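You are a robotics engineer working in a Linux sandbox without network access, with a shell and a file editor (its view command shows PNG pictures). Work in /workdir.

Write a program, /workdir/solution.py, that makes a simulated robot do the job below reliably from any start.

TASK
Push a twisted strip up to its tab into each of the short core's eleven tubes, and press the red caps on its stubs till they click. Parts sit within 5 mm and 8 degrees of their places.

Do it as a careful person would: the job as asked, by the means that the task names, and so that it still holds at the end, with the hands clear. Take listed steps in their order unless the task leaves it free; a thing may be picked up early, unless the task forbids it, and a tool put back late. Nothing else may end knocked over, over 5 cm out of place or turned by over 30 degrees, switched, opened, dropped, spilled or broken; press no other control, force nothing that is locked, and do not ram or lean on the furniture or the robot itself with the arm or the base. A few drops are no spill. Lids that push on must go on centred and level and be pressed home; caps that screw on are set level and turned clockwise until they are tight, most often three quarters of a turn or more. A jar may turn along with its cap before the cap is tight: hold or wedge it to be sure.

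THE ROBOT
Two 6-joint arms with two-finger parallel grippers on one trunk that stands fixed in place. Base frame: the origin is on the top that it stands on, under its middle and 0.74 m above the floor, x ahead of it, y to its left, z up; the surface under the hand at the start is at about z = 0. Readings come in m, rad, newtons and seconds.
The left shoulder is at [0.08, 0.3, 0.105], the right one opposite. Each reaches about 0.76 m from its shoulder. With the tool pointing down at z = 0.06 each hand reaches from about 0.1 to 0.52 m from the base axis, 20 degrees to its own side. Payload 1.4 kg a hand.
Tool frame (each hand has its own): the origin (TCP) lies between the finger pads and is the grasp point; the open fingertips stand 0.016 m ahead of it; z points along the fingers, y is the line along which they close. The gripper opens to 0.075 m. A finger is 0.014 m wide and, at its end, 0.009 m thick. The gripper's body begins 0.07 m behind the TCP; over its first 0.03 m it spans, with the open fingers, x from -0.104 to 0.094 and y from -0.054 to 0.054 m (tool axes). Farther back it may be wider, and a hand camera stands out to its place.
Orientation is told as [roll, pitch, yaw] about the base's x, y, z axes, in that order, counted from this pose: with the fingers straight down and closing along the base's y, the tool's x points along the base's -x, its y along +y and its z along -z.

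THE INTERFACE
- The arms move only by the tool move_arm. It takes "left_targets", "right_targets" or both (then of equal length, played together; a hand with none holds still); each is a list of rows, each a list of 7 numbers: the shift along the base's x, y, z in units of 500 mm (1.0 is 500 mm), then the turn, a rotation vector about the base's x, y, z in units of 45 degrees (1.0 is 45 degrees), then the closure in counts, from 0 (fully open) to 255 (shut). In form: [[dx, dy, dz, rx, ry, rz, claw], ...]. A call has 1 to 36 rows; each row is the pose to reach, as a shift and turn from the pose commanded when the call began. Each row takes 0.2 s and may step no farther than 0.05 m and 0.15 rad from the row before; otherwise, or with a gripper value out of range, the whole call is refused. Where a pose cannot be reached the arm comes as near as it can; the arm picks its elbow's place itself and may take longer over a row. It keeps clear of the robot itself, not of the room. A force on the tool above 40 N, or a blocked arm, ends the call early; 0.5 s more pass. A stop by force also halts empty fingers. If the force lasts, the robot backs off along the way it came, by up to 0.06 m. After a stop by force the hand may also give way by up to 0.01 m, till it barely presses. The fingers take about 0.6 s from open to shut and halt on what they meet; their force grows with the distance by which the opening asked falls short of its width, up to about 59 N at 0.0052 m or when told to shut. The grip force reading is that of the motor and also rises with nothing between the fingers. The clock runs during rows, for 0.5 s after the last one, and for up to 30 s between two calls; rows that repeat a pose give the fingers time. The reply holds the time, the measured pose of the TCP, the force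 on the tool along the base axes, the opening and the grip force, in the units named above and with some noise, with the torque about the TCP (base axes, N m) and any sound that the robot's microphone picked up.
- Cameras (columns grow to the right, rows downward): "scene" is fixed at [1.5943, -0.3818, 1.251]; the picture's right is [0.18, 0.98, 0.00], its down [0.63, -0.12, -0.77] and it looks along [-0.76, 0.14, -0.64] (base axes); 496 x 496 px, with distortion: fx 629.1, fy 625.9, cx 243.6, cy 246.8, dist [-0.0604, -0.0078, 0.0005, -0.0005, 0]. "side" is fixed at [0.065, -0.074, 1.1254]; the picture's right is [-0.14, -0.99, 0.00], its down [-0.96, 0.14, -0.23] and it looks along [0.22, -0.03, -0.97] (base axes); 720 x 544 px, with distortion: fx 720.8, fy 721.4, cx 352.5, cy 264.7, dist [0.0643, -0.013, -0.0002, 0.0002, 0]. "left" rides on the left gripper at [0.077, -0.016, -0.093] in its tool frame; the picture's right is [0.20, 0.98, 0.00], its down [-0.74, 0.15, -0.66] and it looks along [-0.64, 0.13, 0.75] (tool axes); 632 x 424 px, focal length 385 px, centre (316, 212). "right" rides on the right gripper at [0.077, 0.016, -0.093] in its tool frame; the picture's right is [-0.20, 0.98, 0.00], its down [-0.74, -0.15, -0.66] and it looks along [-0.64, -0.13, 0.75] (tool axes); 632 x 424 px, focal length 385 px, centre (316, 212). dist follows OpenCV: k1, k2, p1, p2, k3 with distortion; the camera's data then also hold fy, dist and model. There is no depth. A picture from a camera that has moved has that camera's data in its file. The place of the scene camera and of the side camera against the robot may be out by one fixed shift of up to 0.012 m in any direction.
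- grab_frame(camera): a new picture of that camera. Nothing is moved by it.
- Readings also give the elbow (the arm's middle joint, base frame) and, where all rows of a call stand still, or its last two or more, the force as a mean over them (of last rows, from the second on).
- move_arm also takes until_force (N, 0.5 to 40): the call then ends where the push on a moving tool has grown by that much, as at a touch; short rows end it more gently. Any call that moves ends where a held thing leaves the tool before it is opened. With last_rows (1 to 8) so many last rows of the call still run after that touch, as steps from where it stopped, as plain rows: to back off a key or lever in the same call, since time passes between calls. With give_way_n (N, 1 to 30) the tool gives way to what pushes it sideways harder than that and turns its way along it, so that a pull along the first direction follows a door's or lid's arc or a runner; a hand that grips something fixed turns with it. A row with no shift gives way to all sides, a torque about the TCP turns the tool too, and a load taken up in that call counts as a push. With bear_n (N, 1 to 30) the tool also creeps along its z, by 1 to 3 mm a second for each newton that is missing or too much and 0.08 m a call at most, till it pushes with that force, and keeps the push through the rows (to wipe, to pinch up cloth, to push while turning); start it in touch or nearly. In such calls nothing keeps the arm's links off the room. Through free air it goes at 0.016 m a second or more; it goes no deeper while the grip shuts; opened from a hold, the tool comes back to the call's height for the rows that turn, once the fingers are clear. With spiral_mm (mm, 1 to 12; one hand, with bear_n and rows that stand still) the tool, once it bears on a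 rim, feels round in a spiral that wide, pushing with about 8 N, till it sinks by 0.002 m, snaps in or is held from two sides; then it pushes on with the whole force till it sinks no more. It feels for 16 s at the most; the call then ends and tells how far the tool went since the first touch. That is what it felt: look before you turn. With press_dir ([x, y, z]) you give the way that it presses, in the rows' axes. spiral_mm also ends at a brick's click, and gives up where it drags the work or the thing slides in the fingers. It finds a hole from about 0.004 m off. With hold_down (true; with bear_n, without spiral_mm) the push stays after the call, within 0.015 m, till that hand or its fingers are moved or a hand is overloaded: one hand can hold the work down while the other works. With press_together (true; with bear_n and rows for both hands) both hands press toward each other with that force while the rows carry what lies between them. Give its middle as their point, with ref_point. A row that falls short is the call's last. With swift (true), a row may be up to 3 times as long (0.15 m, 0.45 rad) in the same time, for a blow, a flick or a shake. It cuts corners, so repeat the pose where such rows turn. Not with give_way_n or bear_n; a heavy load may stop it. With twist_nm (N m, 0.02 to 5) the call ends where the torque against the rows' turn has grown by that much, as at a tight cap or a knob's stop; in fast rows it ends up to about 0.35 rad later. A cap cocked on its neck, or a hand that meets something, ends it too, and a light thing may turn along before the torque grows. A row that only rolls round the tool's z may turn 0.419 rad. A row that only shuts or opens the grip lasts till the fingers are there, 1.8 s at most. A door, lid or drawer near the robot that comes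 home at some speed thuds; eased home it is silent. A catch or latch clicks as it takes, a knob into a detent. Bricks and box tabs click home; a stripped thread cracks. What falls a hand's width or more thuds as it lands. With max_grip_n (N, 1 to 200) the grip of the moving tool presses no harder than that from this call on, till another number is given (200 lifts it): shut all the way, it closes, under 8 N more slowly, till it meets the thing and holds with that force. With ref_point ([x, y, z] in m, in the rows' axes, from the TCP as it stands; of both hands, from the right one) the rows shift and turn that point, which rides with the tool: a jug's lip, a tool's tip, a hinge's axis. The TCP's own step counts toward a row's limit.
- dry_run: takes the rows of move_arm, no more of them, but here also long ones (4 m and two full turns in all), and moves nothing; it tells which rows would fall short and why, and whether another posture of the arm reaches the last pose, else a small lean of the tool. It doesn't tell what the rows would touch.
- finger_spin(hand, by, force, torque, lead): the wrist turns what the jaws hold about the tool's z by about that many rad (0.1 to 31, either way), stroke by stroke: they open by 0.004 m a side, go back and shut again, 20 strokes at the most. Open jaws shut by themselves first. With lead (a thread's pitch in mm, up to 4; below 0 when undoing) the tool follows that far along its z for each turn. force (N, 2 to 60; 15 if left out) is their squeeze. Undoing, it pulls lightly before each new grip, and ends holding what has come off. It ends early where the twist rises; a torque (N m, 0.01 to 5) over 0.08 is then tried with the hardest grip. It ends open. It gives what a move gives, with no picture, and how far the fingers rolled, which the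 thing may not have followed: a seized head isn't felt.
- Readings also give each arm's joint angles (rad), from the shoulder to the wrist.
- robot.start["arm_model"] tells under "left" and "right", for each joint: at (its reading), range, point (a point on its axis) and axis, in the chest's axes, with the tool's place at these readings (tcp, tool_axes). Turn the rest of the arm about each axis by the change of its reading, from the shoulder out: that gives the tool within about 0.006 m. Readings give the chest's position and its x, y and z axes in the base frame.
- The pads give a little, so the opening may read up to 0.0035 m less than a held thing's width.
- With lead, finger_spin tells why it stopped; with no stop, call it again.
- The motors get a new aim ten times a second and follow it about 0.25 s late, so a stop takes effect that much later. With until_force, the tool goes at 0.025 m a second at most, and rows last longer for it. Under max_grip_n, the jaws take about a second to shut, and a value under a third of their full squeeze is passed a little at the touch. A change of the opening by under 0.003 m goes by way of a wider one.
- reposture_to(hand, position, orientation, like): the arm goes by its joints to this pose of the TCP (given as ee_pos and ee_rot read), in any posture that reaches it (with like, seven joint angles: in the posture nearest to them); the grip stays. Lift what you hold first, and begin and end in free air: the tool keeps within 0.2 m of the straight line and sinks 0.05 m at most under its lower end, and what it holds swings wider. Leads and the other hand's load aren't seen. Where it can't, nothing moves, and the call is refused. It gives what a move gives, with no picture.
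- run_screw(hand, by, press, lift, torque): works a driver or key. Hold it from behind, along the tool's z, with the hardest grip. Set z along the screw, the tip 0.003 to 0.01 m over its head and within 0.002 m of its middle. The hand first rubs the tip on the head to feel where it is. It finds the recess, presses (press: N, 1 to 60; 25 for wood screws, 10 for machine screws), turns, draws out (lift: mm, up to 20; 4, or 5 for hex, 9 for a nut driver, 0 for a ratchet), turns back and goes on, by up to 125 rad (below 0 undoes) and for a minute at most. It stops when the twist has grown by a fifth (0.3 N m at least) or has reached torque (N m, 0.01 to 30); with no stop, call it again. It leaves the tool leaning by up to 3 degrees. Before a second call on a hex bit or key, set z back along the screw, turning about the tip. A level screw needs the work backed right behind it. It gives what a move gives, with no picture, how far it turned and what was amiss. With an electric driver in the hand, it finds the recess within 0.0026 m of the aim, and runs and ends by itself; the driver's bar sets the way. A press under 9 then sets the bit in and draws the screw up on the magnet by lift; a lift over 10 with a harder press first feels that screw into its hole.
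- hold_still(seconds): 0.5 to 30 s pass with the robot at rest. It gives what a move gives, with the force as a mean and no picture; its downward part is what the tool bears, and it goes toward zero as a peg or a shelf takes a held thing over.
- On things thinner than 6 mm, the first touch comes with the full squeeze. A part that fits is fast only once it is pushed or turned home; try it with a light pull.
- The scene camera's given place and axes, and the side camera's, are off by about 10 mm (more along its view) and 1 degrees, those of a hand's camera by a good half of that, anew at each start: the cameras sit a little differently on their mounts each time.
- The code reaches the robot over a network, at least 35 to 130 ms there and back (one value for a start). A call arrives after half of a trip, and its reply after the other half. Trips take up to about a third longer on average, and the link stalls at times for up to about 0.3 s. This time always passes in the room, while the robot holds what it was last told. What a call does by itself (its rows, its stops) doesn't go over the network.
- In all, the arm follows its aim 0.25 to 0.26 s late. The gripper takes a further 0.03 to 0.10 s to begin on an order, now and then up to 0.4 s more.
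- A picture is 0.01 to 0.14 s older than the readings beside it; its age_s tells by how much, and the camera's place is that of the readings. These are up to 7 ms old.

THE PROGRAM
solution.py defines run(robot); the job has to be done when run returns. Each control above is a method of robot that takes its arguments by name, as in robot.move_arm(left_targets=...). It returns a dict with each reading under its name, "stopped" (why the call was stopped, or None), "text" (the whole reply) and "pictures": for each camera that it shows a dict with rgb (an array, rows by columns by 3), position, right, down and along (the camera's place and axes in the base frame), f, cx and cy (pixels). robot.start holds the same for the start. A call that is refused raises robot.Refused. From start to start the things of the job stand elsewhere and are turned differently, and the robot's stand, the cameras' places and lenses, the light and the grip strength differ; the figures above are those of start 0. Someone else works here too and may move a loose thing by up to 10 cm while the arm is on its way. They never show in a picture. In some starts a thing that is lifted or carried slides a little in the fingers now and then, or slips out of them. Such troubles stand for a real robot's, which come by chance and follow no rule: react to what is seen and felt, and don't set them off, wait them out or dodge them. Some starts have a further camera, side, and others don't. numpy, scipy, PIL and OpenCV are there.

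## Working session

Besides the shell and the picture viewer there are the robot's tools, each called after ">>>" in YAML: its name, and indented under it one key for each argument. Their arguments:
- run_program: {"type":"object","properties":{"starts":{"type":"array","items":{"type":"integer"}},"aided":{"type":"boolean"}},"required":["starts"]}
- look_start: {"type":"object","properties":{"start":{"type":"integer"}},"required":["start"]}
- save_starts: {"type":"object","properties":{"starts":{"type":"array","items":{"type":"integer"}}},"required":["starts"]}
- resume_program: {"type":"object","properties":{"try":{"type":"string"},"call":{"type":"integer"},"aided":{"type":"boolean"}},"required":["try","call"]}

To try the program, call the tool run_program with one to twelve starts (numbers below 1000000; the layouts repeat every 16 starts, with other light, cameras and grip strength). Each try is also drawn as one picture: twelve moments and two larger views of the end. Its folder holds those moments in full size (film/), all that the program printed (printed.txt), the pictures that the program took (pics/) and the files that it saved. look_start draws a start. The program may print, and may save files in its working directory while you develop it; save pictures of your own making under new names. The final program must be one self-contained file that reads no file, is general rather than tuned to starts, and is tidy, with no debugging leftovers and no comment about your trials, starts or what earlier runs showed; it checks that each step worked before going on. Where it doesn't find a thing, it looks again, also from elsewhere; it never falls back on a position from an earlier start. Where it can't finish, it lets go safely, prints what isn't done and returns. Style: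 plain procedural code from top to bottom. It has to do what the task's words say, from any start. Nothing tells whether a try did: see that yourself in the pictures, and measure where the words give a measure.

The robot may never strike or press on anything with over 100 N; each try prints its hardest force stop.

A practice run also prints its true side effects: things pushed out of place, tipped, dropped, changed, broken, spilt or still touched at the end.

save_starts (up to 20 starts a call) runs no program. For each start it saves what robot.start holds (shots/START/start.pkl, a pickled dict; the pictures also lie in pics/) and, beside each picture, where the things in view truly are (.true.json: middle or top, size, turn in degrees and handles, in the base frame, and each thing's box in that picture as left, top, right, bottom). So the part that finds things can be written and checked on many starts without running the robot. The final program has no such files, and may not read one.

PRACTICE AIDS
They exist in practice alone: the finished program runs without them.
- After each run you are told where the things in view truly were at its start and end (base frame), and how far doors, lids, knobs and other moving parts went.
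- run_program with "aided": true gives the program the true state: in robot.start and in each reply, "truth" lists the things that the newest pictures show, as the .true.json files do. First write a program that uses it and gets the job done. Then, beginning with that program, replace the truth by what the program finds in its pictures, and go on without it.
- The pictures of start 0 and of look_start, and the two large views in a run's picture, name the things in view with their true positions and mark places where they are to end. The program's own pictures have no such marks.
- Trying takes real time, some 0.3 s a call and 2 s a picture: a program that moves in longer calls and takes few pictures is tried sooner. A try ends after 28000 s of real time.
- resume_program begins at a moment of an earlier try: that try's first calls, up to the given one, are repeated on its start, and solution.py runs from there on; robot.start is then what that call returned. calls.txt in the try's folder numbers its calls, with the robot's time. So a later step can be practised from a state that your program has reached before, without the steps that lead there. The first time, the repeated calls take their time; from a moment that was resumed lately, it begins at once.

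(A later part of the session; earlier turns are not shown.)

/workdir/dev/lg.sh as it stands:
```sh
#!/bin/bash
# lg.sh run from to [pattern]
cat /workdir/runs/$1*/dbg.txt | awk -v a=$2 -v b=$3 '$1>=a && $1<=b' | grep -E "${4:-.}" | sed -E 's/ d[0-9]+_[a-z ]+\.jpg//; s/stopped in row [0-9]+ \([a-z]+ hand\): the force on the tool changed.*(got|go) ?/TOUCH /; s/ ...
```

>>> run_program:
  starts: [210,211,212,213,215,216,218,221]
  aided: true

```text
start 210: the program ran to its end; ended at 382 s after 170 calls; force stops 0; side effects: none; picture: runs/050_start210/film.png
truly, at the start (base frame, m): tabbed strip middle [0.407, 0.327, 0.03], turned -4.0 degrees; tabbed strip middle [0.366, 0.401, 0.009], turned 165.0 degrees; tabbed strip middle [0.265, -0.053, 0.009], turned -147.0 degrees; tabbed strip middle [0.359, 0.228, 0.03], turned 0.0 degrees; tabbed strip middle [0.221, 0.14, 0.009], turned 99.0 degrees; tabbed strip middle [0.359, 0.162, 0.03], turned 0.0 degrees; tabbed strip middle [0.359, -0.274, 0.03], turned 0.0 degrees; tabbed strip middle [0.359, -0.307, 0.03], turned 0.0 degrees; tabbed strip middle [0.405, -0.493, 0.009], turned 54.0 degrees; tabbed strip middle [0.215, -0.236, 0.009], turned -116.0 degrees; tabbed strip middle [0.302, -0.177, 0.01], turned 101.0 degrees; red dust cap middle [0.197, 0.104, 0.01], turned -86.0 degrees; red dust cap middle [0.281, -0.212, 0.01], turned 73.0 degrees; leaflet middle [0.635, -0.072, 0.133], turned -91.0 degrees
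truly, at the end (base frame, m): tabbed strip middle [0.407, 0.327, 0.03], turned -4.0 degrees; tabbed strip middle [0.366, 0.401, 0.009], turned 165.0 degrees; tabbed strip middle [0.265, -0.053, 0.009], turned -147.0 degrees; tabbed strip middle [0.359, 0.228, 0.03], turned 0.0 degrees; tabbed strip middle [0.221, 0.14, 0.009], turned 99.0 degrees; tabbed strip middle [0.359, 0.162, 0.03], turned 0.0 degrees; tabbed strip middle [0.359, -0.274, 0.03], turned 0.0 degrees; tabbed strip middle [0.359, -0.307, 0.03], turned 0.0 degrees; tabbed strip middle [0.405, -0.493, 0.009], turned 54.0 degrees; tabbed strip middle [0.215, -0.236, 0.009], turned -116.0 degrees; tabbed strip middle [0.323, -0.173, 0.009], turned 101.0 degrees; red dust cap middle [0.415, 0.08, 0.081], turned -84.0 degrees; red dust cap middle [0.415, -0.19, 0.081], turned 57.0 degrees

start 211: the program ran to its end; ended at 597 s after 179 calls; force stops 0; side effects: none; picture: runs/050_start211/film.png
truly, at the start (base frame, m): tabbed strip middle [0.282, 0.034, 0.009], turned 175.0 degrees; tabbed strip middle [0.257, 0.003, 0.009], turned -18.0 degrees; tabbed strip middle [0.285, 0.257, 0.027], turned -24.0 degrees; tabbed strip middle [0.344, 0.415, 0.009], turned -33.0 degrees; tabbed strip middle [0.191, 0.168, 0.009], turned -149.0 degrees; tabbed strip middle [0.359, 0.162, 0.03], turned 0.0 degrees; tabbed strip middle [0.359, -0.274, 0.03], turned 0.0 degrees; tabbed strip middle [0.207, -0.321, 0.013], turned 146.0 degrees; tabbed strip middle [0.221, -0.136, 0.01], turned -63.0 degrees; tabbed strip middle [0.322, -0.163, 0.009], turned 91.0 degrees; tabbed strip middle [0.325, -0.483, 0.01], turned -9.0 degrees; red dust cap middle [0.339, -0.087, 0.01],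 turned -2.0 degrees; red dust cap middle [0.293, -0.222, 0.01], turned 101.0 degrees; leaflet middle [0.632, -0.05, 0.133], turned -89.0 degrees
truly, at the end (base frame, m): tabbed strip middle [0.282, 0.034, 0.009], turned 175.0 degrees; tabbed strip middle [0.257, 0.003, 0.009], turned -18.0 degrees; tabbed strip middle [0.285, 0.257, 0.027], turned -24.0 degrees; tabbed strip middle [0.344, 0.415, 0.009], turned -33.0 degrees; tabbed strip middle [0.191, 0.168, 0.009], turned -149.0 degrees; tabbed strip middle [0.359, 0.162, 0.03], turned 0.0 degrees; tabbed strip middle [0.359, -0.274, 0.03], turned 0.0 degrees; tabbed strip middle [0.207, -0.321, 0.013], turned 146.0 degrees; tabbed strip middle [0.221, -0.136, 0.01], turned -63.0 degrees; tabbed strip middle [0.311, -0.166, 0.009], turned 106.0 degrees; tabbed strip middle [0.325, -0.483, 0.01], turned -9.0 degrees; red dust cap middle [0.339, -0.087, 0.01], turned -2.0 degrees; red dust cap middle [0.415, 0.08, 0.081], turned 166.0 degrees

start 212: the program ran to its end; ended at 396 s after 183 calls; force stops 0; side effects: none; picture: runs/050_start212/film.png
truly, at the start (base frame, m): tabbed strip middle [0.359, 0.377, 0.03], turned 0.0 degrees; tabbed strip middle [0.359, 0.344, 0.03], turned 0.0 degrees; tabbed strip middle [0.326, 0.483, 0.009], turned 49.0 degrees; tabbed strip middle [0.216, 0.361, 0.009], turned 91.0 degrees; tabbed strip middle [0.281, 0.038, 0.009], turned -15.0 degrees; tabbed strip middle [0.191, 0.169, 0.009], turned 61.0 degrees; tabbed strip middle [0.291, -0.174, 0.01], turned -178.0 degrees; tabbed strip middle [0.359, -0.257, 0.03], turned 0.0 degrees; tabbed strip middle [0.303, -0.083, 0.01], turned -129.0 degrees; tabbed strip middle [0.347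, -0.412, 0.01], turned 6.0 degrees; tabbed strip middle [0.359, -0.356, 0.03], turned 0.0 degrees; red dust cap middle [0.33, 0.121, 0.01], turned -37.0 degrees; red dust cap middle [0.2, -0.138, 0.01], turned 11.0 degrees; leaflet middle [0.639, -0.005, 0.133], turned -90.0 degrees
truly, at the end (base frame, m): tabbed strip middle [0.359, 0.377, 0.03], turned 0.0 degrees; tabbed strip middle [0.359, 0.344, 0.03], turned 0.0 degrees; tabbed strip middle [0.326, 0.483, 0.009], turned 49.0 degrees; tabbed strip middle [0.216, 0.361, 0.009], turned 91.0 degrees; tabbed strip middle [0.281, 0.038, 0.009], turned -15.0 degrees; tabbed strip middle [0.191, 0.169, 0.009], turned 61.0 degrees; tabbed strip middle [0.291, -0.174, 0.01], turned -178.0 degrees; tabbed strip middle [0.359, -0.257, 0.03], turned 0.0 degrees; tabbed strip middle [0.303, -0.083, 0.01], turned -129.0 degrees; tabbed strip middle [0.347, -0.412, 0.01], turned 6.0 degrees; tabbed strip middle [0.359, -0.356, 0.03], turned 0.0 degrees; red dust cap middle [0.415, -0.14, 0.081], turned 122.0 degrees; red dust cap middle [0.415, 0.13, 0.081], turned 79.0 degrees

start 213: the program ran to its end; ended at 650 s after 236 calls; force stops 0; side effects: none; picture: runs/050_start213/film.png
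truly, at the start (base frame, m): tabbed strip middle [0.309, 0.477, 0.03], turned 0.0 degrees; tabbed strip middle [0.182, 0.242, 0.009], turned -100.0 degrees; tabbed strip middle [0.309, 0.411, 0.03], turned 0.0 degrees; tabbed strip middle [0.186, 0.412, 0.009], turned 90.0 degrees; tabbed strip middle [0.228, 0.544, 0.009], turned 6.0 degrees; tabbed strip middle [0.292, 0.054, 0.009], turned -95.0 degrees; tabbed strip middle [0.162, 0.034, 0.009], turned -32.0 degrees; tabbed strip middle [0.173, -0.091, 0.01], turned -160.0 degrees; tabbed strip middle [0.201, -0.136, 0.019], turned -13.0 degrees; tabbed strip middle [0.307, -0.347, 0.01], turned 45.0 degrees; tabbed strip middle [0.309, -0.256, 0.03], turned 0.0 degrees; red dust cap middle [0.167, 0.055, 0.01], turned 141.0 degrees; red dust cap middle [0.287, 0.182, 0.01], turned -26.0 degrees; leaflet middle [0.579, 0.076, 0.133], turned -91.0 degrees
truly, at the end (base frame, m): tabbed strip middle [0.309, 0.477, 0.03], turned 0.0 degrees; tabbed strip middle [0.182, 0.242, 0.009], turned -100.0 degrees; tabbed strip middle [0.309, 0.411, 0.03], turned 0.0 degrees; tabbed strip middle [0.186, 0.412, 0.009], turned 90.0 degrees; tabbed strip middle [0.228, 0.544, 0.009], turned 6.0 degrees; tabbed strip middle [0.292, 0.053, 0.009], turned -95.0 degrees; tabbed strip middle [0.162, 0.034, 0.009], turned -32.0 degrees; tabbed strip middle [0.173, -0.091, 0.01], turned -160.0 degrees; tabbed strip middle [0.201, -0.136, 0.019], turned -13.0 degrees; tabbed strip middle [0.307, -0.347, 0.01], turned 45.0 degrees; tabbed strip middle [0.309, -0.256, 0.03], turned 0.0 degrees; red dust cap middle [0.365, 0.23, 0.081], turned -87.0 degrees; red dust cap middle [0.287, 0.182, 0.01], turned -26.0 degrees; leaflet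 middle [0.579, 0.076, 0.133], turned -91.0 degrees

start 215: the program ran to its end; ended at 536 s after 186 calls; force stops 0; side effects: none; picture: runs/050_start215/film.png
truly, at the start (base frame, m): tabbed strip middle [0.194, 0.126, 0.009], turned 91.0 degrees; tabbed strip middle [0.325, 0.272, 0.012], turned -51.0 degrees; tabbed strip middle [0.359, 0.161, 0.03], turned 0.0 degrees; tabbed strip middle [0.347, 0.008, 0.015], turned 89.0 degrees; tabbed strip middle [0.255, -0.155, 0.009], turned -155.0 degrees; tabbed strip middle [0.238, -0.017, 0.009], turned 97.0 degrees; tabbed strip middle [0.191, -0.378, 0.009], turned -3.0 degrees; tabbed strip middle [0.359, -0.407, 0.03], turned 0.0 degrees; tabbed strip middle [0.253, -0.255, 0.01], turned 3.0 degrees; tabbed strip middle [0.359, -0.473, 0.03], turned 0.0 degrees; tabbed strip middle [0.405, -0.565, 0.009], turned 46.0 degrees; red dust cap middle [0.133, -0.098, 0.01], turned 2.0 degrees; red dust cap middle [0.289, -0.303, 0.01], turned 29.0 degrees; leaflet middle [0.635, -0.147, 0.133], turned -90.0 degrees
truly, at the end (base frame, m): tabbed strip middle [0.194, 0.126, 0.009], turned 91.0 degrees; tabbed strip middle [0.325, 0.272, 0.012], turned -51.0 degrees; tabbed strip middle [0.359, 0.161, 0.03], turned 0.0 degrees; tabbed strip middle [0.329, 0.01, 0.011], turned 90.0 degrees; tabbed strip middle [0.255, -0.155, 0.009], turned -155.0 degrees; tabbed strip middle [0.238, -0.017, 0.009], turned 97.0 degrees; tabbed strip middle [0.191, -0.378, 0.009], turned -3.0 degrees; tabbed strip middle [0.359, -0.407, 0.03], turned 0.0 degrees; tabbed strip middle [0.253, -0.255, 0.01], turned 3.0 degrees; tabbed strip middle [0.359, -0.473, 0.03], turned 0.0 degrees; tabbed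 strip middle [0.405, -0.565, 0.009], turned 46.0 degrees; red dust cap middle [0.35, -0.052, 0.012], turned -137.0 degrees; red dust cap middle [0.415, -0.02, 0.081], turned 30.0 degrees; leaflet middle [0.635, -0.147, 0.133], turned -90.0 degrees

start 216: the program ran to its end; ended at 604 s after 208 calls; force stops 0; side effects: none; picture: runs/050_start216/film.png
truly, at the start (base frame, m): tabbed strip middle [0.279, 0.099, 0.015], turned -100.0 degrees; tabbed strip middle [0.309, 0.244, 0.03], turned 0.0 degrees; tabbed strip middle [0.309, 0.211, 0.03], turned 0.0 degrees; tabbed strip middle [0.127, 0.029, 0.009], turned 95.0 degrees; tabbed strip middle [0.259, -0.065, 0.009], turned -117.0 degrees; tabbed strip middle [0.304, 0.323, 0.009], turned 169.0 degrees; tabbed strip middle [0.198, -0.434, 0.01], turned -90.0 degrees; tabbed strip middle [0.226, -0.226, 0.01], turned 32.0 degrees; tabbed strip middle [0.309, -0.39, 0.03], turned 0.0 degrees; tabbed strip middle [0.309, -0.423, 0.03], turned 0.0 degrees; tabbed strip middle [0.344, -0.528, 0.01], turned -178.0 degrees; red dust cap middle [0.171, 0.199, 0.01], turned -179.0 degrees; red dust cap middle [0.24, -0.053, 0.01], turned -10.0 degrees; leaflet middle [0.576, -0.121, 0.133], turned -92.0 degrees
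truly, at the end (base frame, m): tabbed strip middle [0.279, 0.099, 0.015], turned -100.0 degrees; tabbed strip middle [0.309, 0.244, 0.03], turned 0.0 degrees; tabbed strip middle [0.309, 0.211, 0.03], turned 0.0 degrees; tabbed strip middle [0.127, 0.029, 0.009], turned 95.0 degrees; tabbed strip middle [0.259, -0.065, 0.009], turned -117.0 degrees; tabbed strip middle [0.304, 0.323, 0.009], turned 169.0 degrees; tabbed strip middle [0.198, -0.434, 0.01], turned -90.0 degrees; tabbed strip middle [0.226, -0.226, 0.01], turned 32.0 degrees; tabbed strip middle [0.309, -0.39, 0.03], turned 0.0 degrees; tabbed strip middle [0.309, -0.423, 0.03], turned 0.0 degrees; tabbed strip middle [0.344, -0.528, 0.01], turned -178.0 degrees; red dust cap middle [0.294, 0.058, 0.01], turned -68.0 degrees; red dust cap middle [0.365, 0.03, 0.081], turned -168.0 degrees; leaflet middle [0.576, -0.121, 0.133], turned -92.0 degrees

start 218: the program ran to its end; ended at 570 s after 184 calls; force stops 0; side effects: none; picture: runs/050_start218/film.png
truly, at the start (base frame, m): tabbed strip middle [0.206, 0.36, 0.009], turned -103.0 degrees; tabbed strip middle [0.353, 0.342, 0.009], turned -1.0 degrees; tabbed strip middle [0.162, 0.148, 0.009], turned 86.0 degrees; tabbed strip middle [0.365, 0.214, 0.026], turned 178.0 degrees; tabbed strip middle [0.309, 0.145, 0.03], turned 0.0 degrees; tabbed strip middle [0.309, 0.112, 0.03], turned 0.0 degrees; tabbed strip middle [0.145, -0.037, 0.009], turned 152.0 degrees; tabbed strip middle [0.204, -0.111, 0.009], turned 167.0 degrees; tabbed strip middle [0.267, -0.031, 0.01], turned 104.0 degrees; tabbed strip middle [0.236, -0.237, 0.01], turned 44.0 degrees; tabbed strip middle [0.303, -0.541, 0.01], turned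 -163.0 degrees; red dust cap middle [0.158, -0.08, 0.01], turned 65.0 degrees; red dust cap middle [0.251, -0.158, 0.01], turned 162.0 degrees; leaflet middle [0.586, -0.112, 0.133], turned -90.0 degrees
truly, at the end (base frame, m): tabbed strip middle [0.206, 0.36, 0.009], turned -103.0 degrees; tabbed strip middle [0.353, 0.342, 0.009], turned -1.0 degrees; tabbed strip middle [0.162, 0.148, 0.009], turned 86.0 degrees; tabbed strip middle [0.365, 0.214, 0.026], turned 178.0 degrees; tabbed strip middle [0.309, 0.145, 0.03], turned 0.0 degrees; tabbed strip middle [0.309, 0.112, 0.03], turned 0.0 degrees; tabbed strip middle [0.145, -0.037, 0.009], turned 152.0 degrees; tabbed strip middle [0.202, -0.135, 0.009], turned 178.0 degrees; tabbed strip middle [0.267, -0.031, 0.01], turned 104.0 degrees; tabbed strip middle [0.236, -0.237, 0.01], turned 44.0 degrees; tabbed strip middle [0.303, -0.541, 0.01], turned -163.0 degrees; red dust cap middle [0.399, -0.029, 0.078], turned 132.0 degrees; red dust cap middle [0.365, 0.03, 0.081], turned 164.0 degrees; leaflet middle [0.586, -0.112, 0.133], turned -90.0 degrees

start 221: the program ran to its end; ended at 494 s after 148 calls; force stops 0; side effects: none; picture: runs/050_start221/film.png
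truly, at the start (base frame, m): tabbed strip middle [0.355, 0.282, 0.009], turned -1.0 degrees; tabbed strip middle [0.368, 0.306, 0.009], turned 173.0 degrees; tabbed strip middle [0.359, 0.161, 0.03], turned 0.0 degrees; tabbed strip middle [0.194, 0.002, 0.009], turned -6.0 degrees; tabbed strip middle [0.359, 0.095, 0.03], turned 0.0 degrees; tabbed strip middle [0.359, 0.062, 0.03], turned 0.0 degrees; tabbed strip middle [0.242, -0.391, 0.009], turned -90.0 degrees; tabbed strip middle [0.228, -0.137, 0.009], turned 130.0 degrees; tabbed strip middle [0.268, -0.292, 0.009], turned -161.0 degrees; tabbed strip middle [0.359, -0.415, 0.018], turned -94.0 degrees; tabbed strip middle [0.393, -0.585, 0.01], turned -164.0 degrees; red dust cap middle [0.179, 0.03, 0.01], turned 28.0 degrees; red dust cap middle [0.332, -0.141, 0.01], turned -130.0 degrees; leaflet middle [0.627, -0.177, 0.133], turned -92.0 degrees
truly, at the end (base frame, m): tabbed strip middle [0.355, 0.282, 0.009], turned -1.0 degrees; tabbed strip middle [0.368, 0.306, 0.009], turned 173.0 degrees; tabbed strip middle [0.359, 0.161, 0.03], turned 0.0 degrees; tabbed strip middle [0.196, 0.007, 0.009], turned 2.0 degrees; tabbed strip middle [0.359, 0.095, 0.03], turned 0.0 degrees; tabbed strip middle [0.359, 0.062, 0.03], turned 0.0 degrees; tabbed strip middle [0.242, -0.391, 0.009], turned -90.0 degrees; tabbed strip middle [0.228, -0.137, 0.009], turned 130.0 degrees; tabbed strip middle [0.268, -0.292, 0.009], turned -161.0 degrees; tabbed strip middle [0.359, -0.415, 0.018], turned -94.0 degrees; tabbed strip middle [0.393, -0.585, 0.01], turned -164.0 degrees; red dust cap middle [0.104, 0.034, 0.01], turned 134.0 degrees; red dust cap middle [0.332, -0.141, 0.01], turned -130.0 degrees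; leaflet middle [0.627, -0.177, 0.133], turned -92.0 degrees
```

```bash
cd /workdir/dev; for s in 211 213 215 216 218 221; do echo "== $s"; grep -E "DROPPED|turn|fallen|Not done|snap|chose|end |give up|LIMIT|broke" ../runs/050_start$s/dbg.txt | cut -c1-210 | head -30; tail -3 ../runs/050_start$s/printed.txt | cut -c1-200; done
```

```text
== 211
52 chose cap 0 right [0.294,-0.224,0.01] False 
62 DROPPED 10 12 [0.411,0.032,0.15] 
62 give up True [0.411,0.032,0.15] 
77 chose cap 0 left [0.396,0.017,0.077] False 
98   >> heard: snap
Not done: tube 1 from the left is not seated.
Not done: tube 2 from the left is not seated.
Not done: tube 3 from the left is not seated.
Not done: tube 4 from the left is not seated.
Not done: tube 5 from the left is not seated.
Not done: tube 6 from the left is not seated.
Not done: tube 7 from the left is not seated.
Not done: tube 8 from the left is not seated.
Not done: tube 9 from the left is not seated.
Not done: tube 10 from the left is not seated.
Not done: tube 11 from the left is not seated.
Not done: the right stub has no cap.
== 213
54 chose cap 0 left [0.176,0.056,0.01] False 
64 DROPPED 10 18 [0.308,0.148,0.122] 
64 give up True [0.308,0.148,0.122] 
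80 chose cap 0 left [0.208,0.149,0.01] False 
86 fallen 0.3649 1 0.04478 [0.21,0.149,0.011] [-0.376,0.927,0.003] [([0.199, 0.147, 0.012], 90), ([0.287, 0.182, 0.01], 0)] d0086_fallen.jpg
88 end 1 0.1507 [1.4,1.5,0.6,0.8,0.0,-0.0] d0088_end.jpg
88 turn left None None 
88 turn right (38, -30, -68, 0, -1, 0.005) [0.229,-0.416,0.013] 
106 chose cap 0 right [0.229,-0.416,0.013] True 
123 chose cap 0 left [0.208,0.092,0.009] False 
134 chose cap 0 left [0.209,0.091,0.01] False 
139 chose cap 0 left [0.134,0.103,0.01] False 
163   >> heard: snap
Not done: tube 1 from the left is not seated.
Not done: tube 2 from the left is not seated.
Not done: tube 3 from the left is not seated.
Not done: tube 4 from the left is not seated.
Not done: tube 5 from the left is not seated.
Not done: tube 6 from the left is not seated.
Not done: tube 7 from the left is not seated.
Not done: tube 8 from the left is not seated.
Not done: tube 9 from the left is not seated.
Not done: tube 10 from the left is not seated.
Not done: tube 11 from the left is not seated.
Not done: the right stub has no cap.
== 215
57 chose cap 0 right [0.128,-0.084,0.01] False 
70 DROPPED 9 11 [0.362,-0.034,0.171] 
70 give up True [0.362,-0.034,0.171] 
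88 chose cap 0 right [0.289,-0.3,0.01] False 
114   >> heard: snap
Not done: tube 1 from the left is not seated.
Not done: tube 2 from the left is not seated.
Not done: tube 3 from the left is not seated.
Not done: tube 4 from the left is not seated.
Not done: tube 5 from the left is not seated.
Not done: tube 6 from the left is not seated.
Not done: tube 7 from the left is not seated.
Not done: tube 8 from the left is not seated.
Not done: tube 9 from the left is not seated.
Not done: tube 10 from the left is not seated.
Not done: tube 11 from the left is not seated.
Not done: the right stub has no cap.
== 216
59 chose cap 0 right [0.236,-0.059,0.01] False 
79 chose cap 0 left [0.169,0.199,0.01] False 
92 DROPPED 12 12 [0.367,0.027,0.147] 
92 give up True [0.367,0.027,0.147] 
106 chose cap 0 left [0.145,0.13,0.01] False 
127   >> heard: snap
Not done: tube 1 from the left is not seated.
Not done: tube 2 from the left is not seated.
Not done: tube 3 from the left is not seated.
Not done: tube 4 from the left is not seated.
Not done: tube 5 from the left is not seated.
Not done: tube 6 from the left is not seated.
Not done: tube 7 from the left is not seated.
Not done: tube 8 from the left is not seated.
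Not done: tube 9 from the left is not seated.
Not done: tube 10 from the left is not seated.
Not done: tube 11 from the left is not seated.
Not done: the right stub has no cap.
== 218
55 chose cap 0 right [0.149,-0.082,0.01] False 
68 DROPPED 10 11 [0.347,0.009,0.176] 
68 give up True [0.347,0.009,0.176] 
83 chose cap 0 right [0.24,-0.161,0.01] False 
105   >> heard: snap
Not done: tube 1 from the left is not seated.
Not done: tube 2 from the left is not seated.
Not done: tube 3 from the left is not seated.
Not done: tube 4 from the left is not seated.
Not done: tube 5 from the left is not seated.
Not done: tube 6 from the left is not seated.
Not done: tube 7 from the left is not seated.
Not done: tube 8 from the left is not seated.
Not done: tube 9 from the left is not seated.
Not done: tube 10 from the left is not seated.
Not done: tube 11 from the left is not seated.
Not done: the right stub has no cap.
== 221
50 chose cap 0 left [0.178,0.03,0.01] False 
60 DROPPED 1 12 [0.197,0.02,0.11] 
60 give up True [0.197,0.02,0.11] 
Not done: tube 1 from the left is not seated.
Not done: tube 2 from the left is not seated.
Not done: tube 3 from the left is not seated.
Not done: tube 4 from the left is not seated.
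Not done: tube 5 from the left is not seated.
Not done: tube 6 from the left is not seated.
Not done: tube 7 from the left is not seated.
Not done: tube 8 from the left is not seated.
Not done: tube 9 from the left is not seated.
Not done: tube 10 from the left is not seated.
Not done: tube 11 from the left is not seated.
Not done: the left stub has no cap.
Not done: the right stub has no cap.
```

```bash
cd /workdir/dev; W=200 ./lg.sh 050_start221 56 148 | grep -v -E "^[0-9]+ +(>>|core|sight)" | head -50; echo; W=200 ./lg.sh 050_start218 64 84 | head -30; for s in 210 212; do grep -E "DROPPED|turn|fallen|Not done|snap|chose|end |give up|LIMIT|broke" ../runs/050_start$s/dbg.txt | cut -c1-170 | head -30; done
```

```text
56 down 0.5029 [0.7,-1.7,0.0] [-0.9, 1.8, 6.6] 
57 at grasp [-1.7,-0.6,-0.7,-0.1,-0.3,-0.0] 
58 shut 0.0228 56.2 True [-1.1,-0.6,-0.4,-0.1,-0.2,0.0] 
60 DROPPED 1 12 [0.197,0.02,0.11] 
60 give up True [0.197,0.02,0.11] 
73 sim 195.1 real 313 cpu 73
99 sim 308.0 real 531 cpu 140
124 sim 408.2 real 715 cpu 195
146 sim 484.0 real 848 cpu 240
148 sim 493.8 real 853 cpu 240

64 down 0.7585 [-0.164,-0.794,0.0] [-0.2, -0.9, 5.1] 
65 at grasp [0.3,0.5,-1.1,-0.2,0.3,-0.1] 
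66 shut 0.0223 52.2 True [-0.4,0.5,-1.3,0.0,0.1,-0.0] 
68   >> heard: thud
68 DROPPED 10 11 [0.347,0.009,0.176] 
68 give up True [0.347,0.009,0.176] 
83 sim 222.5 real 349 cpu 81
83 chose cap 0 right [0.24,-0.161,0.01] False 
54 chose cap 0 left [0.196,0.107,0.01] False 
64 DROPPED 8 8 [0.417,0.081,0.146] 
64 give up True [0.417,0.081,0.146] 
80 chose cap 0 left [0.39,0.061,0.077] False 
102   >> heard: snap
108 chose cap 1 right [0.281,-0.212,0.01] False 
116 chose cap 1 right [0.284,-0.212,0.01] False 
126 DROPPED 1 6 [0.306,-0.206,0.112] 
126 give up True [0.306,-0.206,0.112] 
141 chose cap 1 right [0.269,-0.219,0.01] False 
163   >> heard: snap
Not done: tube 1 from the left is not seated.
Not done: tube 2 from the left is not seated.
Not done: tube 3 from the left is not seated.
Not done: tube 4 from the left is not seated.
Not done: tube 5 from the left is not seated.
Not done: tube 6 from the left is not seated.
Not done: tube 7 from the left is not seated.
Not done: tube 8 from the left is not seated.
Not done: tube 9 from the left is not seated.
Not done: tube 10 from the left is not seated.
Not done: tube 11 from the left is not seated.
53 chose cap 0 right [0.193,-0.142,0.01] False 
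65 DROPPED 13 13 [0.384,0.061,0.168] 
65 give up True [0.384,0.061,0.168] 
78 chose cap 0 right [0.231,-0.077,0.009] False 
103   >> heard: snap
108 chose cap 1 left [0.328,0.115,0.01] True 
126 chose cap 1 left [0.356,0.141,0.076] False 
132 chose cap 1 right [0.169,-0.059,0.009] False 
142 DROPPED 8 8 [0.411,-0.147,0.147] 
142 give up True [0.411,-0.147,0.147] 
156 chose cap 1 right [0.382,-0.118,0.077] False 
176   >> heard: snap
Not done: tube 1 from the left is not seated.
Not done: tube 2 from the left is not seated.
Not done: tube 3 from the left is not seated.
Not done: tube 4 from the left is not seated.
Not done: tube 5 from the left is not seated.
Not done: tube 6 from the left is not seated.
Not done: tube 7 from the left is not seated.
Not done: tube 8 from the left is not seated.
Not done: tube 9 from the left is not seated.
Not done: tube 10 from the left is not seated.
Not done: tube 11 from the left is not seated.
```

```bash
cd /workdir/dev; cat p4_map.py p6_find.py
```

```text
# ---------------------------------------------------------------- caps
# A cap's frame lies in its middle, with z up.

CAP_RADIUS, CAP_HEIGHT, HOLLOW = 0.012, 0.019, 0.04
RING = np.c_[np.cos(np.arange(72) * 5 * DEG), np.sin(np.arange(72) * 5 * DEG), np.zeros(72)]
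CAP_RIMS = np.vstack([r * RING + z * EZ for r, z in ((0.012, -0.0095), (0.012, 0.0083), (0.0108, 0.0095))])
CAP_SHAPE = np.vstack([r * RING[::6] + z * EZ
                       for r, z in ((0.012, -0.0095), (0.012, 0), (0.012, 0.0095), (0.006, 0.0095))])


def measure_cap(view, T, reach):
    hull = cv2.convexHull(project(view, CAP_RIMS, T).astype(np.float32), returnPoints=False)[:, 0]
    starts, sides = CAP_RIMS[hull], CAP_RIMS[np.roll(hull, 1)] - CAP_RIMS[hull]
    lengths = np.linalg.norm(sides, axis=1)
    way = np.arange(0, lengths.sum(), 0.0015)
    k = np.searchsorted(np.cumsum(lengths), way)
    X = starts[k] + unit(sides[k]) * (way - (np.cumsum(lengths) - lengths)[k])[:, None]
    uv, n = edge_normals(view, T, X, unit(sides[k]), unit(X))
    mirroring = (X[:, 2] > 0.009) & (0 < unit(apply(inv(T), view["T"][:3, 3]))[2] < 0.45)
    use = (sample(view["free"], uv - 5 * n) > 0.99) & ~mirroring
    miss, strength = find_edges(-view["redness"], uv[use], n[use], reach)
    return X[use], n[use], miss, np.clip((strength - 2) / 8, 0, 1)


def sight_stub(view, stub):
    """Set a close view's pose by a stub's chamfers and flanks."""
    T = core_pose() @ pose(p=(*STUBS[stub], -TUBE_Z))
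    eye = unit(apply(inv(T), view["T"][:3, 3]) * (1, 1, 0))
    near, side = RING[RING @ eye > -0.2], np.cross(EZ, eye)
    flanks = [s * 0.0093 * side + z * EZ for s in (1, -1) for z in np.linspace(0.072, 0.083, 12)]
    X = np.vstack([0.0125 * near + 0.0707 * EZ, 0.0083 * near + 0.0852 * EZ, flanks])
    along = np.vstack([np.cross(EZ, near)] * 2 + [np.tile(EZ, (len(flanks), 1))])
    uv, n = edge_normals(view, T, X, along, X)
    clear = view["free"] * (1 - cv2.dilate((view["red"] > 0.1).astype(np.uint8), np.ones((7, 7))))
    shifts = np.array(list(itertools.product(np.arange(-14, 14.1, 0.5), repeat=2)))
    spots = uv + shifts[:, None]
    inner, middle, outer = (sample(view["grey"], spots + s * n) for s in (-2, 0, 2))
    signal = np.where(along[:, 2] > 0, abs(inner - outer) / 2, middle - np.maximum(inner, outer))
    score = np.mean(np.sqrt(np.clip(signal, 0, 16)) * sample(clear, spots), 1)
    best = np.argmax(score * np.exp(-0.5 * np.sum(shifts ** 2, 1) / 15 ** 2))
    depth = apply(inv(view["T"]) @ T, X)[:, 2].mean()
    if score[best] > 1:
        view["T"] = nudge(view["T"], np.r_[-shifts[best] * depth / view["f"], 0, 0, 0, 0])
    W["dbg"] = shifts[best], np.sort(score[np.linalg.norm(shifts - shifts[best], axis=1) > 4])[-1], score[best]  #DBG


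def fit_cap(views, T, shift, rise, turn=0.7):
    cov = np.diag(np.array([shift, shift, rise, turn * DEG, 0.7 * DEG, 0.01 * DEG]) ** 2)
    T, _, agree = fit_outline(views, T, measure_cap, cov, (12, 9, 7, 5, 4, 3, 2, 2))
    return T, agree


def fit_lying_cap(view, spot):
    guesses = (pose(rot(EZ * yaw) @ rot(EY * 90 * DEG), spot + 0.0025 * EZ) for yaw in np.arange(0, 180, 30) * DEG)
    return max((fit_cap([view], T, 0.005, 0.005, 15) for T in guesses), key=lambda fit: fit[1])


def unevenness(view, T):
    """How much the shade varies over a cap's top, beyond a slope. The closed end is even, the hollow one is not."""
    disc = np.vstack([r * RING[::3] for r in (0.002, 0.005, 0.008)])
    shade = np.log(sample(view["rgb"][..., 0], project(view, disc + EZ * CAP_HEIGHT / 2, T)) + 10)
    plane = np.c_[disc[:, :2], np.ones(len(disc))]
    return np.std(shade - plane @ np.linalg.lstsq(plane, shade, rcond=None)[0])


def red_spots(view):
    """Where red patches of a cap's size lie, on the mat or loose on the core.

    A long patch gives two spots if two caps side by side fit it.
    """
    _, labels, stats, middles = cv2.connectedComponentsWithStats((view["red"] > 0.15).astype(np.uint8))
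    eye, spots = view["T"][:3, 3], []
    for k in np.flatnonzero(np.bincount(labels[view["red"] > 0.3]) > 15):
        spot = on_plane(view, middles[k], CORE_TOP + CAP_HEIGHT / 2)
        if in_core(spot[None])[0]:
            loose = np.linalg.norm(apply(inv(core_pose()), spot)[:2] - STUBS, axis=1).min() > 0.02
        else:
            spot = on_plane(view, middles[k], CAP_HEIGHT / 2)
            loose = on_mat(spot)
        area = stats[k, 4] * (apply(inv(view["T"]), spot)[2] / view["f"]) ** 2
        if not loose or not 0.00015 < area < 0.002:
            continue
        X = unit(on_plane(view, np.argwhere(labels == k)[:, ::-1], spot[2]) - eye) * np.linalg.norm(spot - eye)
        way = np.linalg.svd(X - X.mean(0), full_matrices=False)[2][0]
        length = np.ptp(X @ way)
        pair = on_plane(view, project(view, spot + np.outer((-0.5, 0.5), way) * (length - 0.026)), spot[2])
        if length > 0.036 and min(fit_cap([view], pose(p=p), 0.005, 0.005)[1] for p in pair) > 0.45:
            spots += list(pair)
        elif area < 0.0012:
            spots.append(spot)
    return spots


# ---------------------------------------------------------------- the map of loose parts

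SPINE = np.outer(np.linspace(TAB_END, TIP, 15), EX)


def in_sight(view, X):
    """The share of these points that a view shows."""
    ahead = apply(inv(view["T"]), X)[:, 2] > 0.03
    return np.mean((sample(view["free"], project(view, X)) > 0.99) & ahead)


def hidden_from(eye, X):
    """Which points lie behind fixtures or tabs."""
    steps = np.vstack(X[:, None] + unit(eye - X)[:, None] * np.arange(0.015, 0.12, 0.015)[:, None])
    return np.minimum(fixed_distance(steps), tab_distance(steps) - 0.003).reshape(len(X), -1).min(1) < 0


def overlap(A, B):
    """The share of strip A that lies along strip B."""
    X = apply(inv(B) @ A, SPINE)
    return np.mean((np.hypot(X[:, 1], X[:, 2]) < 0.008) & (abs(X[:, 0]) < TIP + 0.005))


def same_strip(view, A, B):
    flat = [pose(T[:3, :3], on_plane(view, project(view, T[:3, 3]), 0.01)) for T in (A, B)]
    return max(overlap(A, B), overlap(*flat)) > 0.3 and abs(A[:3, 0] @ B[:3, 0]) > 0.95


def grounded(view, T, heights):
    """A part set down on what must bear it, given the heights at which it may seem to float.

    Half of the least is put down to its distance from the eye, half to the arm, which will err alike.
    """
    height = min(heights, key=abs)
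    height = height if abs(height) < 0.008 else 0.0
    ray = (T - view["T"])[:3, 3]
    return {"T": shifted(T, -height / 2 * (EZ + ray / min(ray[2], -0.05))), "lift": height / 2, "fails": 0}


def strip_sighting(view, guess, rough):
    """A strip near the guess as this view shows it, or None."""
    support, T, _ = fit_strip([view], guess, rough)
    possible = strip_support(view, T)[1]
    heights = apply(T, SPINE)[:, 2]
    if support < max(110, 0.5 * possible) or not -0.005 < heights.min() < 0.05 or not on_mat(T[:3, 3]):
        return None
    whole = in_sight(view, apply(T, SPINE * 1.06)) == 1
    X, (x, y, _) = apply(T, STRIP_SHAPE), apply(inv(core_pose()), T[:3, 3])
    floats = [np.minimum(fixed_distance(X), X[:, 2]).min()]
    if abs(x) < 0.015 and 0.2 < abs(y) < 0.4 and T[:3, 0] @ core_pose()[:3, 0] > 0.99:
        floats = [T[2, 3] - RACKED_Z] + floats * int(T[2, 3] > 0.036)
    return dict(grounded(view, T, floats), support=support, whole=whole and support > 0.62 * possible)


def merge(view, parts, found, shape, same, telling=lambda T: True):
    """Bring a list of parts up to date with a view's sightings; what it should show and doesn't is dropped."""
    rest, kept = list(parts), []
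    for seen in found:
        twins = sorted((p for p in rest if same(p["T"], seen["T"])), key=lambda p: -p["fails"])
        rest = [p for p in rest if not any(p is t for t in twins)]
        if twins and (seen["whole"] or not twins[0]["whole"] and seen["support"] > twins[0]["support"]):
            twins[0].update(seen, fails=twins[0]["fails"])
        kept.append(twins[0] if twins else seen)
    parts[:] = kept + [p for p in rest if in_sight(view, apply(p["T"], shape)) < 0.9 or not telling(p["T"])
                       or hidden_from(view["T"][:3, 3], apply(p["T"], shape)).mean() > 0.2]


def map_strips(view):
    found, skip = [], np.zeros(view["grey"].shape, np.uint8)

    def consider(guess, rough):
        seen = strip_sighting(view, guess, rough)
        twins = [s for s in found if seen and same_strip(view, seen["T"], s["T"])]
        if seen and all(seen["support"] > s["support"] for s in twins):
            found[:] = [s for s in found if not any(s is t for t in twins)] + [seen]
            if seen["whole"]:
                draw_strip(view, seen["T"], skip)

    for known in W["strips"]:
        if in_sight(view, apply(known["T"], SPINE)) > 0.6:
            consider(known["T"], True)
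    for guess in strip_guesses(view, cv2.dilate(skip, np.ones((5, 5))) > 0):
        if not any(s["whole"] and same_strip(view, guess, s["T"]) for s in found):
            consider(guess, True)
    merge(view, W["strips"], found, SPINE, lambda A, B: same_strip(view, A, B),
          lambda T: strip_support(view, T)[1] > 190)


def map_caps(view):
    found = []
    for spot in red_spots(view):
        T, agree = fit_cap([view], pose(p=spot), 0.005, 0.005)
        whole = in_sight(view, apply(T, CAP_RIMS)) == 1 and unevenness(view, T) < HOLLOW
        whole = whole and (agree > 0.93 or agree > max(0.6, fit_lying_cap(view, spot)[1] - 0.12))
        T = T if whole else pose(p=spot)
        X = apply(T, CAP_SHAPE)
        floats = [np.minimum(fixed_distance(X), X[:, 2]).min()]
        found.append(dict(grounded(view, T, floats), support=agree + 0.01, whole=whole))
    merge(view, W["caps"], found, CAP_SHAPE, lambda A, B: np.linalg.norm((A - B)[:2, 3]) < 0.017)


# ---------------------------------------------------------------- finding things

def core_marks():
    x0, x1, y0, y1, z = LABEL
    return np.vstack([MOUTHS, [(x, y, z) for x in (x0, x1) for y in (y0, y1)]])


def eyes_on_core(h, middle, distances):
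    return eyes_round(middle, distances, (105 * SIDE[h], 190 * SIDE[h]), (30, 65))


def grazing(eyes, point):
    """A penalty for eyes that would see the core's face nearly edge-on."""
    return 2 * np.maximum(0.42 + unit(eyes - point)[:, 0], 0)


def find_core(h, places):
    """Look at one likely place after another, following up each row of mouths, till the core is seen."""
    places = list(places)
    for _ in range(12):
        middle = places.pop(0)
        places.append(middle)
        eyes = eyes_on_core(h, middle, (0.27, 0.38))
        if go_to_see(h, middle + 1.25 * MOUTHS, eyes, penalties=grazing(eyes, middle)):
            view = look(h)
            if sight_core(view):
                return True
            row = row_of_mouths(view)[1]
            dbg("row", len(row))  #DBG
            if len(row) >= 4:
                places.insert(0, row.mean(0))
    return False


def calibrate(h, limit):
    """Sight the core from the postures about which the calibration knows least. False if the sightings disagree."""
    def doubt(q):
        return np.linalg.slogdet(core_spread({"hand": h, "q": q - offsets(h), "T": fk(h, q) @ mount(h)}))[1]

    sightings = 0
    for _ in range(9):
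        eyes = eyes_on_core(h, core_pose()[:3, 3], (0.16, 0.33))
        penalties = grazing(eyes, core_pose()[:3, 3]) / 2
        options = list(itertools.islice(viewpoints(h, apply(core_pose(), core_marks()), None, eyes, penalties), 25))
        if options and travel(h, max(options, key=doubt), FULL_OPENING):
            view = look(h)
            sightings += sight_core(view)
        if sightings == 5 or W["surprise"] > limit:
            break
    return sightings >= 3 and W["surprise"] <= limit


def calibrate_arms(limit):
    start_calibration()
    places = [np.array([0.34, y, TUBE_Z]) for y in (0, 0.12, -0.12)]
    for h in HANDS:
        if not (find_core(h, places) and calibrate(h, limit)):
            dbg("recalibrate", W["surprise"])  #DBG
            return False
        dbg("found", W["cal"][24:], offsets(h) / DEG, W["surprise"])  #DBG
        places = [core_pose()[:3, 3]]
    return True


def mat_points():
    """A grid over the mat, where parts may lie."""
    grid = apply(core_pose(), [(x, y, 0.01 - TUBE_Z) for x in np.arange(-0.29, 0.18, 0.03)
                               for y in np.arange(-0.57, 0.58, 0.03)])
    return np.array([p for p in grid if on_mat(p) and p[0] > 0.08 and fixed_distance(p[None] + 0.03 * EZ)[0] > 0.005])


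def look_round(h):
    view = look(h)
    map_strips(view)
    map_caps(view)
    return view


def scan(h, X, weights=None, distances=(0.27, 0.36), lowest=55):
    """Look down on some points and bring the map up to date."""
    eyes = eyes_round(np.average(X, 0, weights), distances, (0, 360), (lowest, 90))
    penalties = [np.average(hidden_from(eye, X), 0, weights) for eye in eyes]
    return look_round(h) if go_to_see(h, X, eyes, weights, penalties) else None


def survey(X):
    """Scan points patch by patch, from left to right."""
    unseen = np.ones(len(X))
    for _ in range(14):
        if np.sum(unseen > 0.3) <= 0.02 * len(X):
            break
        edge = np.percentile(X[unseen > 0.3, 1], 96)
        patch = (unseen > 0.3) & (X[:, 1] > edge - 0.2)
        h = "left" if X[patch, 1].mean() > 0 else "right"
        view = scan(h, X[patch], unseen[patch])
        unseen[patch] *= 0.7
        if view is not None:
            framed = sample(cv2.erode(view["free"], np.ones((25, 25))), project(view, X)) > 0.99
            unseen[framed & ~hidden_from(view["T"][:3, 3], X)] = 0


def search_near(p, radius=0.17):
    X = mat_points()
    survey(X[np.linalg.norm((X - p)[:, :2], axis=1) < radius])
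```

```bash
cd /workdir/dev; cat lab.py | head -50; ls ../runs/050_start221 | grep state; ls ../runs/050_start218 | grep state; cat p5_move.py | sed -n 1,140p
```

```text
import sys,pickle,glob,os,time; sys.path.insert(0,'/workdir'); sys.path.insert(0,'/workdir/dev')
from mont import mont
src=''.join(open(f).read() for f in sorted(glob.glob('/workdir/dev/p[0-9]*_*.py')))
exec(compile(src,'/tmp/all.py','exec')); open('/tmp/all.py','w').write(src)
np.set_printoptions(precision=3,suppress=True,linewidth=200); SC=np.r_[[1000]*3,[57.3]*3]
def dbg(*a,show=None): print(*[x.round(3) if isinstance(x,np.ndarray) else round(x,4) if isinstance(x,float) else x for x in a])
def rundir(run): return glob.glob(f'/workdir/runs/{run}*')[0]
def restore(run,n):
    e=pickle.load(open(f'{rundir(run)}/pic{n:04d}.pkl','rb')); W.clear(); W.update(e['W']); W.setdefault('surprise',0.0); W['random']=np.random.default_rng(0)
    p=dict(e['p']); p['rgb']=cv2.imdecode(p['rgb'],1)
    class R:
        def grab_frame(s,camera): return {'pictures':{camera:p}}
    W['robot']=R(); v=look(e['c']); v['truth']=e['truth']; v['raw']=p['rgb']; return v
def shots(run): return [int(f[-8:-4]) for f in sorted(glob.glob(rundir(run)+'/pic0*.pkl')+glob.glob(rundir(run)+'/pic1*.pkl'))]
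def crop(v,X,r=70,s=4,Ts=(),gamma=0.7,img=None,pts=None):
    c=project(v,np.array(X,float)); M=np.array([[s,0,s*(r-c[0])],[0,s,s*(r-c[1])]])
    src=v['raw'][:,:,::-1] if img is None else np.dstack([np.clip(img,0,255)]*3)
    im=cv2.warpAffine((255*(src/255)**gamma).astype(np.uint8),M,(2*r*s,2*r*s),flags=cv2.INTER_CUBIC)
    for T in Ts:
        T,me=T if isinstance(T,tuple) else (T,measure_strip)
        P,n,miss,w=me(v,T,1.5)
        for u,m,k in zip(project(v,P,T)@M[:,:2].T+M[:,2],miss,w): cv2.circle(im,tuple(np.round(u*8).astype(int).tolist()),9,(0,0,255) if k<0.3 or abs(m)>1 else (0,255,255),-1,cv2.LINE_AA,3)
    if pts is not None:
        for u in project(v,pts)@M[:,:2].T+M[:,2]: cv2.circle(im,tuple(np.round(u*8).astype(int).tolist()),9,(255,255,0),-1,cv2.LINE_AA,3)
    return im
def load(run,n):
    W.clear(); W.update(pickle.load(open(f'{rundir(run)}/state{n:04d}.pkl','rb'))); W.setdefault('surprise',0.0); W['random']=np.random.default_rng(0)
state0050.pkl
state0073.pkl
state0099.pkl
state0124.pkl
state0146.pkl
state0148.pkl
state0053.pkl
state0083.pkl
state0111.pkl
state0135.pkl
state0158.pkl
state0182.pkl
state0184.pkl


# ---------------------------------------------------------------- clearance

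LINK_BALLS = 13


@functools.lru_cache(256)
def hand_balls(h, opening):
    """Balls (x, y, z, radius with margin) in the tool frame that fill the fingers and the hand."""
    balls = []
    for t in (0, 0.08, 0.17, 0.28, 0.4, 0.55, 0.75, 1):
        back, thick, z = -0.006 - 0.091 * t, 0.003 + 0.026 * t, FINGER_TIP - (FINGER_TIP + 0.058) * t
        for x in np.linspace(back, 0.008, 3 + int(5 * t)):
            balls += [(x, side * (opening / 2 + y), z, 0.008 * t) for side in (1, -1) for y in (0, thick)]
    balls += [(x, y, -0.083, 0.022) for x in np.linspace(-0.088, 0, 5) for y in np.linspace(-0.04, 0.04, 4)]
    balls += [(-0.044, 0, -0.12, 0.04), (0.01, 0, -0.12, 0.028), (0.05, 0, -0.12, 0.028),
              (0.09, -0.018 * SIDE[h], -0.115, 0.034)]
    return np.array(balls)


def arm_balls(h, q, opening):
    """The same in the room, with what the hand holds and, last, the links from the upper arm on."""
    T, (shoulder, elbow, wrist, centre) = arm_chain(h, q)
    hand = hand_balls(h, opening)
    held = W["held"][h]
    if held is not None:
        hand = np.vstack([hand, np.c_[apply(held["grip"], held["shape"]), np.zeros(len(held["shape"]))]])
    outward = -rot(EZ * q[0]) @ rot(EY * q[1:4].sum()) @ EX
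    links = [(*p, 0.045) for p in np.r_[np.linspace(shoulder, elbow, 6)[2:], np.linspace(elbow, wrist, 6)]]
    links += [(*centre, 0.06), (*(centre + 0.055 * outward), 0.05), (*(wrist + 0.03 * outward), 0.06)]
    return np.vstack([np.c_[apply(T, hand[:, :3]), hand[:, 3]], links])


def body_distance(X):
    """From the robot's column and from its arms' feet and bases."""
    aside = abs(abs(X[:, 1]) - 0.3)
    feet = np.maximum(np.hypot(X[:, 0] - 0.055, aside) - 0.066, X[:, 2] - 0.135)
    bases = np.maximum.reduce([X[:, 0] - 0.1, aside - 0.107, X[:, 2] - 0.06])
    return np.minimum.reduce([np.hypot(X[:, 0], X[:, 1]) - 0.08, feet, bases])


def fixed_distance(X):
    """From the core, the racks, the leaflet, the wall and the robot's body."""
    Y = apply(inv(core_pose()), X) + EZ * TUBE_Z
    d = np.maximum(FIXTURES[..., 0].T[..., None] - Y.T[:, None], Y.T[:, None] - FIXTURES[..., 1].T[..., None])
    fixtures = np.sqrt(np.sum(np.maximum(d, 0) ** 2, 0)) + np.minimum(d.max(0), 0)
    leaflet = np.maximum.reduce([(0.165 - Y[:, 0]) * 0.82 + Y[:, 2] * 0.57, abs(Y[:, 1]) - 0.25, Y[:, 2] - 0.28])
    return np.minimum.reduce([fixtures.min(0), leaflet, WALL - Y[:, 1], body_distance(X)])


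def tab_distance(X):
    """From the tabs that stand out of the tubes."""
    Y = apply(inv(core_pose()), X)
    across = np.min(abs(Y[:, 1:2] - MOUTHS[W["filled"], 1]), 1, initial=1)
    d = np.c_[abs(Y[:, 0]) - (SHOULDER - TAB_END), across - 0.003, abs(Y[:, 2] + 0.0015) - HALF_TAB]
    return np.linalg.norm(np.maximum(d, 0), axis=1) + np.minimum(d.max(1), 0)


def cap_distance(T, X):
    Y = X - T[:3, 3]
    out, up = np.hypot(Y[:, 0], Y[:, 1]) - CAP_RADIUS, Y[:, 2] - CAP_HEIGHT / 2
    return np.hypot(np.maximum(out, 0), np.maximum(up, 0)) + np.minimum(np.maximum(out, up), 0)


def obstacles(h, ignore=None, berth=0.008):
    """What arm h must keep clear of beside the fixtures: loose parts, as a gauge of distance, and the other arm.

    Caps get a wider berth, since a finger that comes down on a rim tips the cap over or shoots it away.
    """
    strips, caps = ([part["T"] for part in W[kind] if part is not ignore] for kind in ("strips", "caps"))
    metal = cKDTree(np.vstack([(9.0, 9.0, 9.0)] + [apply(T, STRIP_SHAPE) for T in strips]))

    def part_distance(X):
        return np.minimum.reduce([metal.query(X)[0]] + [cap_distance(T, X) - berth for T in caps])

    return part_distance, big(arm_balls(OTHER[h], joints(OTHER[h]), opening_of(OTHER[h])))


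def big(balls):
    """The large balls and a fourth of the small ones."""
    return balls[(balls[:, 3] > 0.004) | (np.arange(len(balls)) % 4 == 0)]


def clearances(h, q, opening, around):
    """The arm's least distances from the table, fixtures, tabs and itself, from parts and from the other arm."""
    balls, (part_distance, other) = arm_balls(h, q, opening), around
    X, r = balls[:, :3], balls[:, 3]
    arms = cdist(X, other[:, :3]) - r[:, None] - other[:, 3]
    fixed = np.minimum.reduce([fixed_distance(X), tab_distance(X), X[:, 2]])
    upper_arm = np.linspace(*arm_chain(h, q)[1][:2], 12)
    hand = len(hand_balls(h, opening))
    own = [np.min(cdist(X[:hand], upper_arm[4:]).min(1) - r[:hand]) - 0.044, camera_room(h, q) + 0.004,
           np.min(cdist(X[hand:-LINK_BALLS], upper_arm), initial=1) - 0.055]
    return np.array([min(np.min(fixed - r), *own), np.min(part_distance(X) - r), arms.min()])


def camera_room(h, q):
    """How much nearer the hand's camera may come to its own shoulder and upper arm."""
    T, (shoulder, elbow, *_) = arm_chain(h, q)
    d = np.linalg.norm(np.linspace(shoulder, elbow, 27) - apply(T, (0.068, -0.02 * SIDE[h], -0.106)), axis=1)
    return min(d[0] - 0.08, d.min() - 0.067)


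def near_body(h, q, opening):
    """Whether the hand, as it is commanded, comes so near the robot's body that the robot may hold it back."""
    balls = hand_balls(h, opening)
    return np.min(body_distance(apply(fk(h, q - offsets(h)), balls[:, :3])) - balls[:, 3]) < 0.02


def in_range(q, margin=0.03):
    return q is not None and np.all(q > Q_LOW + margin) and np.all(q < Q_HIGH - margin) and q[2] > 0.55


# ---------------------------------------------------------------- moving

def call(control, **arguments):
    W["reply"] = getattr(W["robot"], control)(**arguments)
    return W["reply"]


def joints(h):
    return ik(h, read_pose(h)) + offsets(h)


def tool_pose(h):
    return fk(h, joints(h))


def opening_of(h):
    return W["reply"][h + "_opening"]


def row(h, q, claw):
    """A posture as a row of move_arm.

    Rows count from the measured pose, so that repeating a goal corrects the arm's lag;
    after a move in contact they count from the pose that was commanded.
    """
    start, aim = read_pose(h) if W["aim"][h] is None else W["aim"][h], fk(h, q - offsets(h))
```

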